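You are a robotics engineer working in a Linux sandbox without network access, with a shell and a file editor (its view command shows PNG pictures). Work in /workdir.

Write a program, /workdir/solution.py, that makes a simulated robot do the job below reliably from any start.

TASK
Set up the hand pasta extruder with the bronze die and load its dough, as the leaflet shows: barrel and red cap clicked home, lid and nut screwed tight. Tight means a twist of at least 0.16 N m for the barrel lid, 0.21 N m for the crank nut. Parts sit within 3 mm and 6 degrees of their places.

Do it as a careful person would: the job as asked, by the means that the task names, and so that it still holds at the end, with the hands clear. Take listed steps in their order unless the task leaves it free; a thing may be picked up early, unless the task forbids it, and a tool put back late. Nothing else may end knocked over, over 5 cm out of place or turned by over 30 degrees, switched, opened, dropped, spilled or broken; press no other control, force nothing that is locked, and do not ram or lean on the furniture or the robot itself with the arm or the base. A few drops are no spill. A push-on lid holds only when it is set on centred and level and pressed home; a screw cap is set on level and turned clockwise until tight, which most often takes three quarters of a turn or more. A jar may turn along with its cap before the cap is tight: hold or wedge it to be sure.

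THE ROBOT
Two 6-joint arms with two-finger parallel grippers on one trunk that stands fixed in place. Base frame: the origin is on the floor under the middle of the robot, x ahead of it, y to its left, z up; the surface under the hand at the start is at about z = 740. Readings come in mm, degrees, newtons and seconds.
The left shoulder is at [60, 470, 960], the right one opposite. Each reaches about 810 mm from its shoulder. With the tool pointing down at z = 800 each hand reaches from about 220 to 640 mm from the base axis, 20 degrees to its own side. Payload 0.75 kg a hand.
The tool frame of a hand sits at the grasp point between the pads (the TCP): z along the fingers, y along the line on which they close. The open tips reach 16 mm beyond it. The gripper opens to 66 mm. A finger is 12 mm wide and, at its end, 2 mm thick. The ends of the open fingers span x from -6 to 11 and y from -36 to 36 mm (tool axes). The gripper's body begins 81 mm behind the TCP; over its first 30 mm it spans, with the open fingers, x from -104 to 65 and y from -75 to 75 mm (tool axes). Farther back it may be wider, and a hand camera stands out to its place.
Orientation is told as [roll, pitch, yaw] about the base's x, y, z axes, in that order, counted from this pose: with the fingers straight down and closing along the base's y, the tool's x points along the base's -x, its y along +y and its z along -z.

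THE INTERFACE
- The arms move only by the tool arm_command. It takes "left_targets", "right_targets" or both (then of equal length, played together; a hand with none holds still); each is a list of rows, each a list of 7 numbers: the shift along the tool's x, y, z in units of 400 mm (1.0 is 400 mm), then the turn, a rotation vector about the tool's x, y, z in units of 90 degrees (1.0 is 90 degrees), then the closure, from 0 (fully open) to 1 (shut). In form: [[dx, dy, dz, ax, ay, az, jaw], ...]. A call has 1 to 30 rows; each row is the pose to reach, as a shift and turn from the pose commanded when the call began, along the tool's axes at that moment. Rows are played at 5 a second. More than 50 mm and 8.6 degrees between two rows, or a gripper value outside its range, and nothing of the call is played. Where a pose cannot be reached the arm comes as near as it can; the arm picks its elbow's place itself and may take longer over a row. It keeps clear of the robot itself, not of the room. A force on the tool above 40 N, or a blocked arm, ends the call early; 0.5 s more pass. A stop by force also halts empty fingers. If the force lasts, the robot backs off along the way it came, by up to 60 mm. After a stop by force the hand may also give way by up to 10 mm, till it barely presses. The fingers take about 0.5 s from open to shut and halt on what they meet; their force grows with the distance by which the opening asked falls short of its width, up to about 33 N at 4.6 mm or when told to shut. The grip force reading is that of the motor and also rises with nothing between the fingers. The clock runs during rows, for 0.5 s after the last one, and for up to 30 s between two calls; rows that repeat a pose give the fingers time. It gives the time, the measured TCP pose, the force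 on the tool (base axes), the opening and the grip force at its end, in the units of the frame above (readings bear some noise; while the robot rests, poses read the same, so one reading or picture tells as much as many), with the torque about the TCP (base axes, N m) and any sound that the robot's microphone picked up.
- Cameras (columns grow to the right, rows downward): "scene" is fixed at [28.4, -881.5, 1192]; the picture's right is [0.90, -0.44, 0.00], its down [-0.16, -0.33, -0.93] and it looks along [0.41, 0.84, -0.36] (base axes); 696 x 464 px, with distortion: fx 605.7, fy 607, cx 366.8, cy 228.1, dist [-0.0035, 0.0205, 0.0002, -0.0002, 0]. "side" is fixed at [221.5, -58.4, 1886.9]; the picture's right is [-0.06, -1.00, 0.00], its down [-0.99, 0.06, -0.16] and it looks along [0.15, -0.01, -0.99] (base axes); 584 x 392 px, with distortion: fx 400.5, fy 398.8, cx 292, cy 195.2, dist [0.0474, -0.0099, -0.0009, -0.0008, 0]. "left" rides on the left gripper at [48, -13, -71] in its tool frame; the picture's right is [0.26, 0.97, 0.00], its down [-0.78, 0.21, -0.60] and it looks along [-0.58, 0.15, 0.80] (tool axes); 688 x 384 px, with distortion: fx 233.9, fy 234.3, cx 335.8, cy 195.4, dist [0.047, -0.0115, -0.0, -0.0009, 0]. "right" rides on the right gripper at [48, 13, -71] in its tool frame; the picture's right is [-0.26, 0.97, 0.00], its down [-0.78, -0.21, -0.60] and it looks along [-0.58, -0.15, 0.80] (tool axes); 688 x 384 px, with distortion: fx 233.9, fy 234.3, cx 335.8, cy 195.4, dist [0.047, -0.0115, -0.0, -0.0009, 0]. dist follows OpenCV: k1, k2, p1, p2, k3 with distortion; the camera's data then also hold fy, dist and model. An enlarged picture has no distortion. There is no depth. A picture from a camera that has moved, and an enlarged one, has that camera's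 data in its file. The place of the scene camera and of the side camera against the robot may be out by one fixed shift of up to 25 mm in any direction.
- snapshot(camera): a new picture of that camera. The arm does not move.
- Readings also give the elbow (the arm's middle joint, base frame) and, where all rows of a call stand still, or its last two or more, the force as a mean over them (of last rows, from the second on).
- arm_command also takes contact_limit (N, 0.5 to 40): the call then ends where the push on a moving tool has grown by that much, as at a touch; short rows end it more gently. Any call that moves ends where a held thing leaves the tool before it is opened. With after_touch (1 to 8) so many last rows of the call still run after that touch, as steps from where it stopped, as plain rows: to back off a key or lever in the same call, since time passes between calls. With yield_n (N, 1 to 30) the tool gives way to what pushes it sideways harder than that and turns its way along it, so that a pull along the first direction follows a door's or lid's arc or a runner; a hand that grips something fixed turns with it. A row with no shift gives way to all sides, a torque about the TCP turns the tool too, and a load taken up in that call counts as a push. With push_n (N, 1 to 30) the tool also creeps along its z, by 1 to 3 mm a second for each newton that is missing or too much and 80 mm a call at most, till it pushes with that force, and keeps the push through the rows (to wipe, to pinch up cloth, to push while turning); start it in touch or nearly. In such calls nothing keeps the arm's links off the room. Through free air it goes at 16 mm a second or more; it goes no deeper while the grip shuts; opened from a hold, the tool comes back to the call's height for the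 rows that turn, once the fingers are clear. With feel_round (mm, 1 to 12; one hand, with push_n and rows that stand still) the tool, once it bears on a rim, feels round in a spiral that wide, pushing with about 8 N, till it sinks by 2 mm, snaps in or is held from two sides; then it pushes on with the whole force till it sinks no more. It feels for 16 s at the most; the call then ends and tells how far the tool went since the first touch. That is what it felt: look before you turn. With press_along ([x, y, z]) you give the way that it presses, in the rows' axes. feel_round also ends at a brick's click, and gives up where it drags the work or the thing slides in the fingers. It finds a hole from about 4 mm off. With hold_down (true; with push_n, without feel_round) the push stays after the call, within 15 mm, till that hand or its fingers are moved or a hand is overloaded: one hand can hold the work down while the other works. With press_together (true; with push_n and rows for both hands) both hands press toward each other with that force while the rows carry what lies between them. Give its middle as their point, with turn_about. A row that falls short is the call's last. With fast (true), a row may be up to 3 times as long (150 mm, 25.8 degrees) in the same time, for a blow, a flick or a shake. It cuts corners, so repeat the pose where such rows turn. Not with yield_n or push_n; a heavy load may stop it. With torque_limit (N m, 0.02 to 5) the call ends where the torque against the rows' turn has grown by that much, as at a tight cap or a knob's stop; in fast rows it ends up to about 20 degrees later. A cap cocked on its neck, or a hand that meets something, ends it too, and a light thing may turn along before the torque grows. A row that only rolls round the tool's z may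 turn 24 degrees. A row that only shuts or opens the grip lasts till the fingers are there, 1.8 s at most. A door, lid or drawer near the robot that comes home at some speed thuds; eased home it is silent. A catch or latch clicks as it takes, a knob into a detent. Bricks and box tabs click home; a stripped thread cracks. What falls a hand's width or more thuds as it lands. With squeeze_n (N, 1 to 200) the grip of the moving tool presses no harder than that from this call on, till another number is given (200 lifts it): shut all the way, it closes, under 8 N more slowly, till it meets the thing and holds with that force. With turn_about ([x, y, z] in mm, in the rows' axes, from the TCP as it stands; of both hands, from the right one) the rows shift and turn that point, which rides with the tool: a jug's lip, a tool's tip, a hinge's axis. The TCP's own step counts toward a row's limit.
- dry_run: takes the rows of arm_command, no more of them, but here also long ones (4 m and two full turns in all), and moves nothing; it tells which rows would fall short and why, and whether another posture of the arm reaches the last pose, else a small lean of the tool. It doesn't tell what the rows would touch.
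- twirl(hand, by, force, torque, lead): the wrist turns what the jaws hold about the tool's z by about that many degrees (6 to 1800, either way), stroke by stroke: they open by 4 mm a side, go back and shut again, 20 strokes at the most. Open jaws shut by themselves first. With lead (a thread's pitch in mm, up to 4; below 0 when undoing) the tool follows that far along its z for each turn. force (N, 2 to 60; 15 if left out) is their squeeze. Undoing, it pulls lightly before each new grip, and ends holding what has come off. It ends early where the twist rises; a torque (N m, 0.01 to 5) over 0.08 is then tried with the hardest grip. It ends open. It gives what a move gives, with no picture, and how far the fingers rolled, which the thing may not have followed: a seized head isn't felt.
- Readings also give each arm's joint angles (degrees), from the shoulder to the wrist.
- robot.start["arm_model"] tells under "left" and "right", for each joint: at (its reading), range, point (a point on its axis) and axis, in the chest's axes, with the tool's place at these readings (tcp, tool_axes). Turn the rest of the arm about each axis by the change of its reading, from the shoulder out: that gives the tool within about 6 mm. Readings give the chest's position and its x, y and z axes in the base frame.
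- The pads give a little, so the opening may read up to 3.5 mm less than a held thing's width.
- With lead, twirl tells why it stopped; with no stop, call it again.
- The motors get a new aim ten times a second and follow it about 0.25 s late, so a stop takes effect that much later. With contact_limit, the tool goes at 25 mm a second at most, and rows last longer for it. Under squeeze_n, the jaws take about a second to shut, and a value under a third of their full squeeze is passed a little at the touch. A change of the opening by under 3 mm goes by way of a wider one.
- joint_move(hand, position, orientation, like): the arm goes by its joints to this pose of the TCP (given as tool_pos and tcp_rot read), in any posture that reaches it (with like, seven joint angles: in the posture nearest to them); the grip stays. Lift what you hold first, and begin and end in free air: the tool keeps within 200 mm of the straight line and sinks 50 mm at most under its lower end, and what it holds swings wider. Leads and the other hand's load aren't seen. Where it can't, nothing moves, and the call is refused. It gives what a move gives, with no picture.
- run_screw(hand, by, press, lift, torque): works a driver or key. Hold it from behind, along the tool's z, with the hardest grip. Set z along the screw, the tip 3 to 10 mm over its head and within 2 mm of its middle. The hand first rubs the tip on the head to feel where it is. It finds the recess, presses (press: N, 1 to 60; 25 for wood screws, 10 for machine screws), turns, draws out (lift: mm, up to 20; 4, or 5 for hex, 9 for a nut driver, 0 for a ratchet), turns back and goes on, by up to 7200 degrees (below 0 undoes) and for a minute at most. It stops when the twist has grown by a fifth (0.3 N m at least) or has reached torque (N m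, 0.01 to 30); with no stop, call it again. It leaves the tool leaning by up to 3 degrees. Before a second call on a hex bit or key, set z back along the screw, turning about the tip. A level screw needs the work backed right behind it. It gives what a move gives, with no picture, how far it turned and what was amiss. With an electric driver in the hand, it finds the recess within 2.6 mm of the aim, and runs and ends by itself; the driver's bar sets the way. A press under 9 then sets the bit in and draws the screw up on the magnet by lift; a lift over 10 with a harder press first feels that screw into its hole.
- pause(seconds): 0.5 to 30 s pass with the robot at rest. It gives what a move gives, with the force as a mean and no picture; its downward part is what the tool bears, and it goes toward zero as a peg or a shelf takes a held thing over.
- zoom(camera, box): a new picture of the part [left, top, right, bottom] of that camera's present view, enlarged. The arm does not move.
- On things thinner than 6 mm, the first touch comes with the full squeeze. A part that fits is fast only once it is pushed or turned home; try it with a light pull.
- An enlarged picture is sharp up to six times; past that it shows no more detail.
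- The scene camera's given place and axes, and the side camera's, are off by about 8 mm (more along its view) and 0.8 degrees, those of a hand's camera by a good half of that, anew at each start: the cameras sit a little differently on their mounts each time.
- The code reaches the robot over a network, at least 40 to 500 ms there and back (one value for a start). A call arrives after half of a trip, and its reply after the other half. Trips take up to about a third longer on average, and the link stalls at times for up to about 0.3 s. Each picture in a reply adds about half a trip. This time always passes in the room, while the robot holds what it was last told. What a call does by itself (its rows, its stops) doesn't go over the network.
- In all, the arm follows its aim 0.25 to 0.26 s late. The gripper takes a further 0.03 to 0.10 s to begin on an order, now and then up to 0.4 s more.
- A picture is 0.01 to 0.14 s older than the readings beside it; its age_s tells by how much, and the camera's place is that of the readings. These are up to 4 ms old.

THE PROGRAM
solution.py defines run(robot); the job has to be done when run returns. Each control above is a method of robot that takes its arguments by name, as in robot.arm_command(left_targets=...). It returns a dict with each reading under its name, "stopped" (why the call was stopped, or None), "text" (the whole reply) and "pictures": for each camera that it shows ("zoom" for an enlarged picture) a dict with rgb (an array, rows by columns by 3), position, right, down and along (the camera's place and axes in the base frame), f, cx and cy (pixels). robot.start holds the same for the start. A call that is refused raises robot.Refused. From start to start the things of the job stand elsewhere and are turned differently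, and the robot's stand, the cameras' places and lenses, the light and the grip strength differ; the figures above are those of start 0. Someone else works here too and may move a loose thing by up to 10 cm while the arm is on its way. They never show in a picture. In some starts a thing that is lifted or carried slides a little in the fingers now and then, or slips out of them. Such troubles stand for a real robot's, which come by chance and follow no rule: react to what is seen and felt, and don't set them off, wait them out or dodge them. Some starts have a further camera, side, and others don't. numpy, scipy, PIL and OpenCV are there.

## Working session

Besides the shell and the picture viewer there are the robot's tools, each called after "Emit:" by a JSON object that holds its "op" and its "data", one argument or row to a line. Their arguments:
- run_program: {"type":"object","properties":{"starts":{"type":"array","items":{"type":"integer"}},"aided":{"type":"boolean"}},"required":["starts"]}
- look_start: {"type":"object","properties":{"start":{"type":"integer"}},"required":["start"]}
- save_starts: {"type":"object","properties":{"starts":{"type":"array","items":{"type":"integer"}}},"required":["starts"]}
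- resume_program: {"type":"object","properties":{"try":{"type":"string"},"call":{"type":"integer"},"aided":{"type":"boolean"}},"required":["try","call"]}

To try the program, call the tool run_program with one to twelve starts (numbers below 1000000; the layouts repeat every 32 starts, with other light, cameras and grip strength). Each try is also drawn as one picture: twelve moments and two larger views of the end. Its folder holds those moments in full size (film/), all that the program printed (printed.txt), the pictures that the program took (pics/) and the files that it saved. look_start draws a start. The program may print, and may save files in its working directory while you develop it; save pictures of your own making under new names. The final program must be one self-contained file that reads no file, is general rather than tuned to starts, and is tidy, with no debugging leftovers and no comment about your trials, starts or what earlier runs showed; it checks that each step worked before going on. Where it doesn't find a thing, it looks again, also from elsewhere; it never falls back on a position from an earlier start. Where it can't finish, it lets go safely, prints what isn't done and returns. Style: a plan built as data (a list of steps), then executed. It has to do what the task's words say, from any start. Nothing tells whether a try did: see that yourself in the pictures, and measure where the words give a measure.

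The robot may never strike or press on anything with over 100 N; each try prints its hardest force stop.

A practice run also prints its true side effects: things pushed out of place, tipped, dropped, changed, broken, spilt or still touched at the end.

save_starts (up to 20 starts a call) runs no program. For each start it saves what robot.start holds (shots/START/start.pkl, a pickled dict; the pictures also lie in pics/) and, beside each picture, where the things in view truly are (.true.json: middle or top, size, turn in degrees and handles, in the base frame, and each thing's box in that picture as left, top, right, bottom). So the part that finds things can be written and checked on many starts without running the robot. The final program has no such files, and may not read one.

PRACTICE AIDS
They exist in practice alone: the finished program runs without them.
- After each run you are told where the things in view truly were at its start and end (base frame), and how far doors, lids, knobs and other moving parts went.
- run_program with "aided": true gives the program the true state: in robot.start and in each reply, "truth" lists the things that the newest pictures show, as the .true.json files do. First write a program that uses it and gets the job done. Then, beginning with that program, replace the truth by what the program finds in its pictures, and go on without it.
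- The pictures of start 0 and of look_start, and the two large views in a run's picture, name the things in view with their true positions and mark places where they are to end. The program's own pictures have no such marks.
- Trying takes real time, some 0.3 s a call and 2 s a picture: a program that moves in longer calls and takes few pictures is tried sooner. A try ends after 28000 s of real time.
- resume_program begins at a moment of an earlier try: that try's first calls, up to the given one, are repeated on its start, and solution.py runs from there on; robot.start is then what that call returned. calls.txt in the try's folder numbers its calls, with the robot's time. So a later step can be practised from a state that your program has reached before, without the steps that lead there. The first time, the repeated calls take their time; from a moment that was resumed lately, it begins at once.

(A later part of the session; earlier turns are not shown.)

View /workdir/view/a.png

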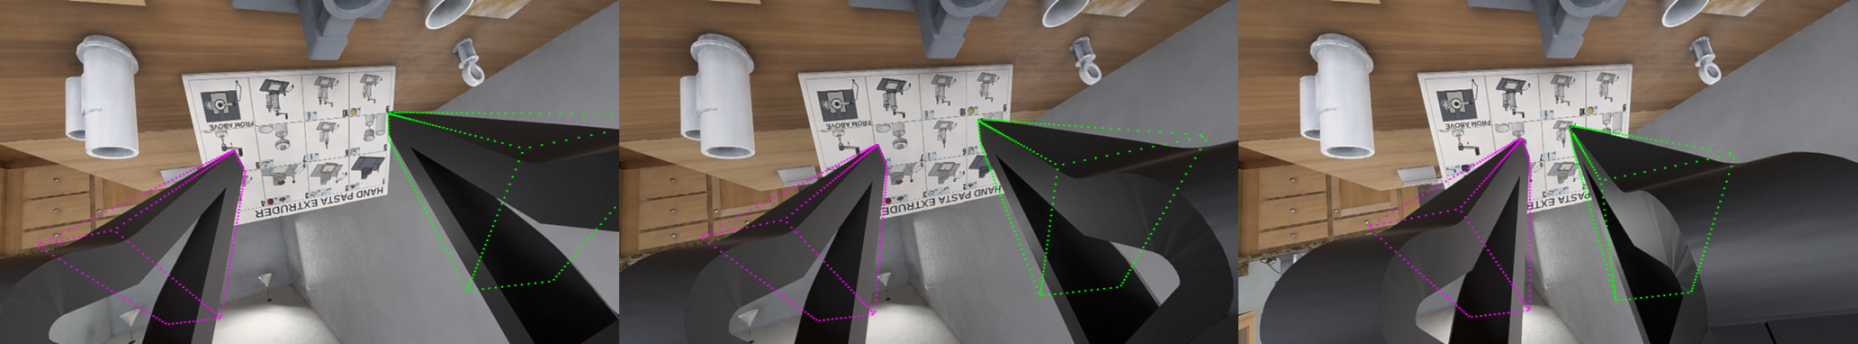

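```bash
cd /workdir; ls; wc -l src/* tools/*.py
```

```text
pics
runs
shots
solution.py
src
start0
tools
view
   94 src/10_geometry.py
  205 src/20_solids.py
  184 src/30_vision.py
  110 src/40_linkage.py
   21 src/base0.py
   74 src/kin0.py
   17 tools/lay.py
   20 tools/lib.py
   38 tools/meas1.py
   59 tools/meas2.py
   26 tools/meas3.py
   41 tools/meas4.py
    9 tools/meas5.py
   25 tools/meas6.py
   15 tools/mont.py
   15 tools/plot.py
   44 tools/pshapes.py
   11 tools/stitch.py
 1008 total
```

```bash
cd /workdir; cat src/10_geometry.py src/20_solids.py
```

```text
"""Assembles the hand pasta extruder as its leaflet shows.

The parts are found, and followed while they are fitted, by matching solid models of them to the
edges in the hand cameras' pictures. The extruder's stand serves as the target on which both arms
are calibrated. Lengths are in mm, angles in degrees, poses are 4 x 4 matrices in the base frame.
"""
import itertools

import cv2
import numpy as np
from scipy.spatial import ConvexHull
from scipy.spatial.transform import Rotation

TABLE = 740.0
UP = np.array([0.0, 0.0, 1.0])
norm = np.linalg.norm


class Trouble(Exception):
    """A step did not work."""


# ---------------------------------------------------------------- geometry

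def shift(x=0.0, y=0.0, z=0.0):
    pose = np.eye(4)
    pose[:3, 3] = x, y, z
    return pose


def turn(axis, angle):
    """A turn about the x, y or z axis; an array of angles gives an array of poses."""
    i, j = {"x": (1, 2), "y": (2, 0), "z": (0, 1)}[axis]
    a = np.radians(angle)
    pose = np.zeros(np.shape(a) + (4, 4)) + np.eye(4)
    pose[..., i, i] = pose[..., j, j] = np.cos(a)
    pose[..., j, i] = np.sin(a)
    pose[..., i, j] = -np.sin(a)
    return pose


def inv(pose):
    return np.linalg.inv(pose)


def carry(pose, points):
    """Points of a frame, seen from outside it."""
    points = np.asarray(points, float)
    if pose.ndim == 2:
        return points @ pose[:3, :3].T + pose[:3, 3]
    return points @ np.swapaxes(pose[..., :3, :3], -1, -2) + pose[..., None, :3, 3]


def nudged(pose, step):
    """The pose shifted by step[:3] and turned about its own origin by the vector step[3:]."""
    new = pose.copy()
    new[:3, :3] = Rotation.from_rotvec(step[3:], degrees=True).as_matrix() @ pose[:3, :3]
    new[:3, 3] += step[:3]
    return new


def gap(pose, goal):
    """The step that nudges a pose to the goal."""
    spin = Rotation.from_matrix(goal[:3, :3] @ pose[:3, :3].T).as_rotvec(degrees=True)
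    return np.r_[goal[:3, 3] - pose[:3, 3], spin]


def unit(vectors):
    return vectors / (norm(vectors, axis=-1, keepdims=True) + 1e-12)


def wrap(angle, period=360.0):
    return (angle + period / 2) % period - period / 2


def bearing(vector):
    return np.degrees(np.arctan2(vector[..., 1], vector[..., 0]))


def lean(pose):
    """The angle between a frame's z axis and the vertical."""
    return np.degrees(np.arccos(np.clip(pose[..., 2, 2], -1, 1)))


def aligning(a, b):
    """The least turn that takes direction a to direction b."""
    axis = np.cross(a, b)
    return nudged(np.eye(4), np.r_[0, 0, 0, unit(axis) * np.degrees(np.arctan2(norm(axis), np.dot(a, b)))])


def middles(length, step):
    """Evenly spread fractions of a length, about one step apart."""
    count = max(1, int(length / step + 0.43))
    return (np.arange(count) + 0.5) / count
# ---------------------------------------------------------------- solids

class Solid:
    """A solid with edges. Each row of `seams` is a point, a tangent and the two faces' normals."""

    shown = True
    hides = True

    def edges(self, eye):
        """Rows of point, tangent and outward normal (zero for a crease) as seen from the eye."""
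        seams = self.seams
        sight = eye - seams[:, 0]
        first, second = (sight * seams[:, 2]).sum(1) > 0, (sight * seams[:, 3]).sum(1) > 0
        outline = (first != second) & self.convex
        keep = outline | (first & second & self.sharp)
        rows = seams[keep, :3]
        rows[:, 2] = (seams[keep, 2] + seams[keep, 3]) * outline[keep, None]
        return rows


class Lathe(Solid):
    """An anticlockwise (r, z) profile swept round the z axis, or round a rectangle of given half sides."""

    CELL = 0.25

    def __init__(self, profile, at=np.eye(4), half=(0, 0), step=1.5, crease=40):
        self.at, self.back, self.half, self.step = at, inv(at), np.array(half, float), step
        self.profile = corners = np.array(profile, float)
        sides = np.roll(corners, -1, 0) - corners
        self.normals = normals = unit(sides[:, ::-1] * [1, -1])
        seams, convex, sharp, skin = [], [], [], []
        for i, (r, z) in enumerate(corners):
            for t in middles(norm(sides[i]), 4.0):
                skin.append(self.loop(*(corners[i] + t * sides[i]), 4.0)[0])
            if r > 0:
                points, out = self.loop(r, z, step)
                before, after = normals[i - 1], normals[i]
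                faces = [out * n[0] + UP * n[1] for n in (before, after)]
                seams.append(np.stack([points, np.cross(UP, out), *faces], 1))
                convex += [before[0] * after[1] > before[1] * after[0]] * len(points)
                sharp += [before @ after < np.cos(np.radians(crease))] * len(points)
        self.seams = self.placed(np.concatenate(seams))
        self.convex, self.sharp = np.array(convex), np.array(sharp)
        self.skin = np.concatenate([carry(at, np.concatenate(skin)), self.seams[::2, 0]])
        self.flanks = np.array([[*(corners[i] + t * sides[i]), *normals[i], *unit(sides[i])]
                                for i in range(len(corners)) if normals[i, 0] > 0.2
                                for t in middles(norm(sides[i]), step)])
        self.low = np.array([-4.0, corners[:, 1].min() - 12])
        size = ((corners.max(0) + 12 - self.low) / self.CELL).astype(int)
        filled = np.zeros(size[::-1], np.uint8)
        section = np.where((corners == 0) & [True, False], -8, corners)
        cv2.fillPoly(filled, [np.int32((section - self.low) / self.CELL * 16)], 1, shift=4)
        outside, inside = (cv2.distanceTransform(m, cv2.DIST_L2, 5) for m in (1 - filled, filled))
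        self.field = (outside - np.maximum(inside - 1, 0)).T * self.CELL

    def placed(self, rows):
        rows = rows @ self.at[:3, :3].T
        rows[:, 0] += self.at[:3, 3]
        return rows

    def loop(self, r, z, step):
        """Points round the solid at one place of the profile, and their outward directions."""
        points, outs = [], []
        for k, signs in enumerate([(1, 1), (-1, 1), (-1, -1), (1, -1)]):
            corner = np.r_[self.half * signs, z]
            out = turn("z", 90 * (k + middles(r * np.pi / 2, step)))[:, :3, 0]
            points.append(corner + r * out)
            outs.append(out)
            length = 2 * self.half[k % 2]
            if length:
                side = turn("z", 90 * (k + 1))[:3]
                run = middles(length, step)[:, None] * length
                points.append(corner + r * side[:, 0] + run * side[:, 1])
                outs.append(side[:, 0] + 0 * run)
        return np.concatenate(points), np.concatenate(outs)

    def distance(self, points):
        local = carry(self.back, points)
        across = np.maximum(np.abs(local[..., :2]) - self.half, 0)
        r = (np.hypot(across[..., 0], across[..., 1]) - self.low[0]) / self.CELL + 0.5
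        z = (local[..., 2] - self.low[1]) / self.CELL + 0.5
        i, j = np.minimum(r, self.field.shape[0] - 1), np.clip(z, 0, self.field.shape[1] - 1)
        return self.field[i.astype(int), j.astype(int)] + np.hypot(r - i, z - j) * self.CELL

    def edges(self, eye):
        local = carry(self.back, eye)
        r, z, nr, nz, dr, dz = self.flanks.T
        rows = [super().edges(eye)]
        for side in (-1, 1):
            corner = np.zeros(2)
            for _ in range(2 if self.half.any() else 0):
                corner = self.half * np.sign(side * (local[:2] - corner)[::-1] * [-1, 1])
            away = local[:2] - corner
            cosine = (r - nz * (local[2] - z) / nr) / (norm(away) + 1e-9)
            out = turn("z", bearing(away) + side * np.degrees(np.arccos(np.clip(cosine, -1, 1))))[:, :3, 0]
            limb = np.stack([out * a[:, None] + UP * b[:, None] for a, b in ((r, z), (dr, dz), (nr, nz))], 1)
            limb[:, 0, :2] += corner
            rows.append(self.placed(limb[np.abs(cosine) < 1]))
        return np.concatenate(rows)


class Hull(Solid):
    """The convex hull of some points."""

    def __init__(self, corners, step=1.5):
        hull = ConvexHull(np.array(corners, float))
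        self.planes = np.unique(hull.equations.round(6), axis=0)
        seams, skin = [], []
        for i, face in enumerate(hull.simplices):
            a, b, c = hull.points[face]
            skin += [a + s * (b - a) + t * (c - a) for s in middles(norm(b - a), 5.0)
                     for t in middles(norm(c - a), 5.0) if s + t <= 1]
            for k, j in enumerate(hull.neighbors[i]):
                normals = hull.equations[[i, j], :3]
                if i < j and normals[0] @ normals[1] < 0.9999:
                    a, b = hull.points[np.delete(face, k)]
                    seams += [[a + t * (b - a), unit(b - a), *normals] for t in middles(norm(b - a), step)]
        self.seams = np.array(seams)
        self.convex = np.ones(len(seams), bool)
        self.sharp = (self.seams[:, 2] * self.seams[:, 3]).sum(1) < 0.8
        self.skin = np.concatenate([skin, self.seams[::2, 0], hull.points])

    def distance(self, points):
        return (points @ self.planes[:, :3].T + self.planes[:, 3]).max(-1)


class Flight(Lathe):
    """The rim of a screw's flight. It takes up the room of a cylinder, but hides nothing."""

    hides = False

    def __init__(self, radius, low, high, pitch, phase):
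        super().__init__([(0, low), (radius, low), (radius, high), (0, high)])
        z = low + (high - low) * middles((high - low) / abs(pitch) * 2 * np.pi * radius, 1.5)
        frames = turn("z", phase + 360 * (z - low) / pitch)[:, :3]
        self.rim = np.stack([frames[..., 0] * radius + UP * z[:, None],
                             unit(frames[..., 1] * 2 * np.pi * radius + UP * pitch), frames[..., 0]], 1)

    def edges(self, eye):
        return self.rim[(unit(eye - self.rim[:, 0]) * self.rim[:, 2]).sum(1) > -0.15]


def unseen(solid):
    """A solid that takes up room, but whose edges are not looked for."""
    solid.shown = False
    return solid


def box(x, y, z):
    return Hull(list(itertools.product(x, y, z)))


def arc(r, z, radius, start, end, count=4):
    return [(r + radius * np.cos(a), z + radius * np.sin(a)) for a in np.radians(np.linspace(start, end, count))]


def rounded_box(x, y, z, r):
    profile = [(0, z[0]), *arc(0, z[0] + r, r, -75, 0), *arc(0, z[1] - r, r, 0, 75), (0, z[1])]
    return Lathe(profile, shift(np.mean(x), np.mean(y)), (np.ptp(x) / 2 - r, np.ptp(y) / 2 - r))


def rod(a, b, r):
    a, b = np.array(a, float), np.array(b, float)
    length = norm(b - a)
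    solid = Lathe([(0, 0), (r, 0), (r, length), (0, length)], shift(*a) @ aligning(UP, b - a), crease=180)
    solid.convex[:] = False
    return solid


class Shape:
    """A union of solids."""

    def __init__(self, *solids):
        self.solids = solids
        self.skin = np.concatenate([solid.skin for solid in solids])
        self.low, self.high = self.skin.min(0), self.skin.max(0)
        self.middle = (self.low + self.high) / 2
        self.radius = norm(self.skin - self.middle, axis=1).max()

    def distance(self, points):
        return np.min([solid.distance(points) for solid in self.solids], 0)

    def edges(self, eye):
        return np.concatenate([solid.edges(eye) for solid in self.solids if solid.shown])

    def hidden(self, points, eye, margin):
        """Which of the points lie behind this shape, grown by the margin, as seen from the eye."""
        rays = unit(eye - points) + 1e-9
        hidden = np.zeros(len(points), bool)
        for solid in self.solids:
            if not solid.hides:
                continue
            bounds = np.array([solid.skin.min(0) - margin - 0.5, solid.skin.max(0) + margin + 0.5])
            cuts = (bounds[:, None] - points) / rays
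            near = np.maximum(cuts.min(0).max(1), 0)
            far = np.minimum(cuts.max(0).min(1), norm(eye - points, axis=1))
            todo = np.flatnonzero((near < far) & ~hidden)
            depth = near[todo]
            while len(todo):
                room = solid.distance(points[todo] + depth[:, None] * rays[todo]) - margin
                hidden[todo[room < 0]] = True
                depth = depth + np.maximum(room, 0.6 + 0.02 * np.minimum(depth, 50))
                going = (room >= 0) & (depth < far[todo])
                todo, depth = todo[going], depth[going]
        return hidden
```

```bash
cd /workdir; cat src/30_vision.py src/40_linkage.py
```

```text
# ---------------------------------------------------------------- fitting models to pictures

class Body:
    """Something with a pose: a part, a finger or a camera. It may ride on another body."""

    def __init__(self, shape, pose, rides=None, name=""):
        self.shape, self.rides, self.name = shape, rides, name
        self.pose = pose

    @property
    def pose(self):
        return self.rides.pose @ self.local if self.rides else self.local

    @pose.setter
    def pose(self, pose):
        self.local = inv(self.rides.pose) @ pose if self.rides else pose

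    @property
    def middle(self):
        return carry(self.pose, self.shape.middle)

    def ride(self, other):
        pose = self.pose
        self.rides = other
        self.pose = pose

    def chain(self):
        return [self] + (self.rides.chain() if self.rides else [])


class View:
    """An undistorted picture, the camera that took it and the bodies that may hide others in it."""

    def __init__(self, picture, camera, screens=()):
        self.rgb, self.camera, self.screens = picture["rgb"], camera, list(screens)
        self.f, self.centre = picture["f"], np.array([picture["cx"], picture["cy"]])
        self.size = np.array(self.rgb.shape[1::-1])
        self.blurs = {}

    def tones(self, blur):
        """The picture on a near-logarithmic scale, with its colours stressed."""
        if blur not in self.blurs:
            tones = np.log(cv2.GaussianBlur(self.rgb.astype(np.float32), (0, 0), blur) + 25)
            grey = tones.mean(2, keepdims=True)
            self.blurs[blur] = grey + 2 * (tones - grey)
        return self.blurs[blur]

    def project(self, points):
        """Pixels and depths of points."""
        local = carry(inv(self.camera.pose), points)
        depth = np.maximum(local[..., 2], 1e-3)
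        return self.centre + self.f * local[..., :2] / depth[..., None], depth

    def rays(self, pixels):
        flat = (np.asarray(pixels, float) - self.centre) / self.f
        return unit(np.concatenate([flat, np.ones_like(flat[..., :1])], -1)) @ self.camera.pose[:3, :3].T

    def shows(self, pixels, border=2):
        return ((pixels >= border) & (pixels <= self.size - 1 - border)).all(-1)

    def screened(self, points, but=None):
        """Which points lie behind one of the screens."""
        hidden = np.zeros(len(points), bool)
        eye = self.camera.pose[:3, 3]
        rays = unit(points - eye)
        for screen in self.screens:
            near = ~hidden & (norm(np.cross(rays, screen.middle - eye), axis=1) < screen.shape.radius + 2)
            if screen is not but and near.any():
                back = inv(screen.pose)
                hidden[near] = screen.shape.hidden(carry(back, points[near]), carry(back, eye), 0.4)
        return hidden


def sample(image, pixels):
    """An image's values at an (n, m, 2) array of pixels."""
    return cv2.remap(image, pixels.astype(np.float32), None, cv2.INTER_LINEAR, borderMode=cv2.BORDER_REPLICATE)


class Outline:
    """The edges of one body that one view should show."""

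    def __init__(self, view, body, most=260):
        self.view, self.body = view, body
        eye = carry(inv(body.pose), view.camera.pose[:3, 3])
        rows = body.shape.edges(eye)
        rows = rows[norm(np.cross(rows[:, 1], unit(eye - rows[:, 0])), axis=1) > 0.2]
        total = len(rows)
        rows = rows[view.shows(view.project(carry(body.pose, rows[:, 0]))[0])]
        share = len(rows) / max(total, 1)
        rows = rows[np.linspace(0, len(rows) - 1, min(len(rows), most)).astype(int)]
        rows = rows[~body.shape.hidden(rows[:, 0], eye, -0.15)]
        self.rows = rows[~view.screened(carry(body.pose, rows[:, 0]), body)]
        self.share = share * len(self.rows) / max(len(rows), 1)

    def project(self):
        pose = self.body.pose
        self.points = carry(pose, self.rows[:, 0])
        self.pixels, self.depth = self.view.project(self.points)
        self.along = unit(self.view.project(self.points + 0.05 * self.rows[:, 1] @ pose[:3, :3].T)[0] - self.pixels)
        self.across = self.along[:, ::-1] * [1, -1]
        self.scale = self.view.f / np.median(self.depth)

    def search(self, reach):
        """Looks across each edge, up to `reach` mm away, for steps in the picture."""
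        self.project()
        span = max(reach * self.scale, 2.5)
        stride = max(span / 16, 0.5)
        blur = 0.8 if stride < 1.2 else 1.6 if stride < 2.5 else 3.0
        offsets = np.arange(-np.ceil(span / stride) - 2, np.ceil(span / stride) + 3) * stride
        grid = self.pixels[:, None] + offsets[:, None] * self.across[:, None]
        tones = sum(sample(self.view.tones(blur), grid + 1.5 * blur * k * self.along[:, None]) for k in (-1, 0, 1))
        slope = norm(tones[:, 2:] - tones[:, :-2], axis=2) * blur / (6 * stride)
        before, here, after = slope[:, :-2], slope[:, 1:-1], slope[:, 2:]
        peak = (here >= before) & (here > after)
        fraction = 0.5 * (before - after) / np.minimum(before - 2 * here + after, -1e-9)
        self.found = (offsets[2:-2] + stride * fraction * peak) + (self.pixels * self.across).sum(1)[:, None]
        self.strength = peak * here ** 2 / (here ** 2 + 0.025 ** 2) * np.sqrt(here / (here.max(1, keepdims=True) + 1e-9))
        self.normal = self.across

    def misfit(self, spread):
        """For each edge point: how far off the picture's edge lies, in pixels, and how much that counts."""
        self.project()
        off = self.found - (self.pixels * self.normal).sum(1)[:, None]
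        weights = self.strength * np.exp(-0.5 * (off / max(spread * self.scale, 0.8)) ** 2)
        total = weights.sum(1)
        return (weights * off).sum(1) / (total + 1e-9), total / (total + 0.15)

    def slopes(self, about):
        """How the edges move across themselves in the picture as the body is nudged about a point."""
        axes = self.view.camera.pose[:3, :3]
        inward = -((self.pixels - self.view.centre) * self.normal).sum(1)
        push = np.c_[self.view.f * self.normal, inward] / self.depth[:, None] @ axes.T
        return np.c_[push, np.radians(np.cross(self.points - about, push))]

    def support(self, spread=0.4):
        """The share of the edges that the picture confirms."""
        if len(self.rows) < 4:
            return 0.0
        self.search(3 * spread)
        off = self.found - (self.pixels * self.normal).sum(1)[:, None]
        return float((self.strength * (np.abs(off) < max(1.5 * spread * self.scale, 1.2))).max(1).mean())


def loose(across, up=None, tip=0.01, spin=0.01):
    """The covariance of a pose that may be off by so many mm and degrees."""
    return np.diag(np.square([across, across, across if up is None else up, tip, tip, spin]))


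def fit(pairs, free, reaches=(6, 3, 1.5, 0.8), most=260):
    """Moves the free bodies until their models' edges lie on those in the pictures.

    `pairs` lists (view, body); `free` maps each body or camera that may move to the covariance of
    its present pose. Returns the covariance of each new pose.
    """
    bodies = list(free)
    slots = {body: slice(6 * k, 6 * k + 6) for k, body in enumerate(bodies)}
    starts = {body: body.local for body in bodies}
    prior = np.zeros((6 * len(bodies),) * 2)
    for body in bodies:
        prior[slots[body], slots[body]] = inv(free[body])
    matrix = prior
    for reach in reaches:
        outlines = [line for line in (Outline(view, body, most) for view, body in pairs) if len(line.rows) > 3]
        for line in outlines:
            line.search(reach)
        for spread in reach * np.array([0.55, 0.45, 0.35, 0.25]):
            matrix = prior.copy()
            pull = prior @ np.concatenate([gap(b.pose, b.pose @ inv(b.local) @ starts[b]) for b in bodies])
            for line in outlines:
                off, weight = line.misfit(spread)
                rows = np.zeros((len(off), len(prior)))
                for sign, chain in ((1, line.body.chain()), (-1, line.view.camera.chain())):
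                    for body in chain:
                        if body in slots:
                            rows[:, slots[body]] += sign * line.slopes(body.pose[:3, 3])
                noise = np.hypot(0.4, max(0.12, 0.5 * spread) * line.scale)
                weight = weight * min(1, 40 / len(off)) / noise ** 2
                matrix += rows.T @ (rows * weight[:, None])
                pull += rows.T @ (off * weight)
            step = np.linalg.solve(matrix, pull)
            for body in bodies:
                body.pose = nudged(body.pose, step[slots[body]])
    spread = inv(matrix)
    return {body: spread[slots[body], slots[body]] for body in bodies}
# ---------------------------------------------------------------- an arm's linkage

JOINT_AXES = "zyyzyz"
DOWNWARD = np.diag([-1.0, 1.0, -1.0])


def read_pose(reply, side):
    pose = shift(*reply[side + "_tool_pos"])
    pose[:3, :3] = Rotation.from_euler("xyz", reply[side + "_tcp_rot"], degrees=True).as_matrix() @ DOWNWARD
    return pose


def picture_pose(picture):
    pose = shift(*picture["position"])
    pose[:3, :3] = Rotation.from_matrix(np.c_[picture["right"], picture["down"], picture["along"]]).as_matrix()
    return pose


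def pointing(place, heading, tilt, roll=0.0):
    """A tool pose whose fingers point down, raised by `tilt` toward `heading`."""
    return shift(*place) @ turn("z", heading) @ turn("y", 180 - np.asarray(tilt)) @ turn("z", roll)


class Linkage:
    """One arm's joints as the robot believes them to be, and the errors found by calibration.

    `errors` holds the steps by which the shoulder and the camera's mount are off, then the joints' zeros.
    """

    DOUBT = np.array([40, 40, 4, 0.4, 0.4, 6, 5, 5, 6, 0.3, 0.3, 0.3, 0.01, 0.6, 0.6, 2.5, 2.5, 4])

    def __init__(self, start, side):
        model = start["arm_model"][side]
        moving = [0, 1, 3, 4, 5, 6]
        points, axes = np.array(model["point"])[moving], np.array(model["axis"])[moving]
        upper, fore, hand = points[2] - points[1], points[4] - points[2], model["tcp"] - points[4]
        self.shoulder = shift(*(points[1] + np.round(start["chest position"])))
        self.lengths = norm([upper, fore, hand], axis=1)
        self.bend = np.degrees(np.arccos(unit(upper) @ unit(fore)))
        self.bend = model["at"][3] - self.bend
        self.signs = np.sign([axes[0, 2], 1, 1, axes[3] @ fore, 1, axes[5] @ hand])
        self.limits = np.array(model["range"])[moving].T
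        self.drawn_mount = inv(read_pose(start, side)) @ picture_pose(start["pictures"][side])
        self.errors, self.guess, self.doubt = np.zeros(18), np.zeros(18), self.DOUBT.copy()
        self.sightings = []

    def frames(self, joints):
        """The six links' frames, seen from the shoulder; the last is the tool's."""
        q = np.moveaxis(np.asarray(joints, float), -1, 0)
        upper, fore, hand = self.lengths
        frames = [turn("z", q[0])]
        frames.append(frames[-1] @ turn("y", q[1] + self.bend))
        frames.append(frames[-1] @ shift(z=upper) @ turn("y", q[2] - self.bend))
        frames.append(frames[-1] @ shift(z=fore) @ turn("z", q[3]))
        frames.append(frames[-1] @ turn("y", q[4]))
        frames.append(frames[-1] @ turn("z", q[5]) @ shift(z=hand))
        return frames

    def solve(self, pose):
        """The joint angles for tool poses seen from the shoulder; NaN where out of reach."""
        upper, fore, hand = self.lengths
        wrist = pose[..., :3, 3] - hand * pose[..., :3, 2]
        span = norm(wrist, axis=-1)
        span = np.where((span < upper + fore) & (span > 50), span, np.nan)
        rise = np.arccos((upper ** 2 + span ** 2 - fore ** 2) / (2 * upper * span))
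        lift = np.degrees(np.arccos(wrist[..., 2] / span) - rise)
        fold = 180 - np.degrees(np.arccos((upper ** 2 + fore ** 2 - span ** 2) / (2 * upper * fore)))
        rest = turn("y", -lift - fold) @ turn("z", -bearing(wrist)) @ pose
        return np.stack([bearing(wrist), lift - self.bend, fold + self.bend, bearing(rest[..., :, 2]), lean(rest),
                         bearing(rest[..., 2, :2] * [-1, 1])], -1)

    def base(self, errors=None):
        return nudged(self.shoulder, (self.errors if errors is None else errors)[:6])

    def mount(self, errors=None):
        return nudged(self.drawn_mount, (self.errors if errors is None else errors)[6:12])

    def tool(self, joints, errors=None):
        """Where the tool truly is at these readings of the joints."""
        errors = self.errors if errors is None else errors
        return self.base(errors) @ self.frames(joints + errors[12:])[-1]

    def joints(self, pose):
        """The readings of the joints at which the tool truly has this pose."""
        return self.solve(inv(self.base()) @ pose) - self.errors[12:]

    def slack(self, joints):
        """Degrees left before a joint's end, a straight elbow or a straight wrist; below 0 if out of reach."""
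        low = np.maximum(self.limits[0] + 4, [-120, -100, self.bend + 9, -170, 8, -175])
        return np.nan_to_num(np.minimum(joints - low, self.limits[1] - 4 - joints).min(-1), nan=-90)

    def calibrate(self, joints, camera_pose, covariance):
        """Takes in one more measured pose of the camera and fits the errors to all of them."""
        self.sightings.append((joints, camera_pose, inv(np.linalg.cholesky(covariance + loose(0.1, 0.1, 0.02, 0.02)))))
        postures, seen, whiten = (np.array(column) for column in zip(*self.sightings))

        def misfit(errors):
            poses = self.tool(postures, errors) @ self.mount(errors)
            spins = Rotation.from_matrix(seen[:, :3, :3] @ poses[:, :3, :3].transpose(0, 2, 1)).as_rotvec(degrees=True)
            return (whiten @ np.c_[(seen - poses)[:, :3, 3], spins][..., None])[..., 0]

        weights = np.ones((len(seen), 1))
        for _ in range(4):
            now = misfit(self.errors)
            slopes = np.array([((misfit(self.errors + 0.001 * step) - now) * weights).ravel() / 0.001
                               for step in np.eye(18)]).T
            self.errors = self.errors - np.linalg.solve(
                slopes.T @ slopes + np.diag(self.doubt ** -2),
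                slopes.T @ (now * weights).ravel() + (self.errors - self.guess) / self.doubt ** 2)
            weights = 1 / np.sqrt(1 + (misfit(self.errors) ** 2).sum(1, keepdims=True) / 40)
```

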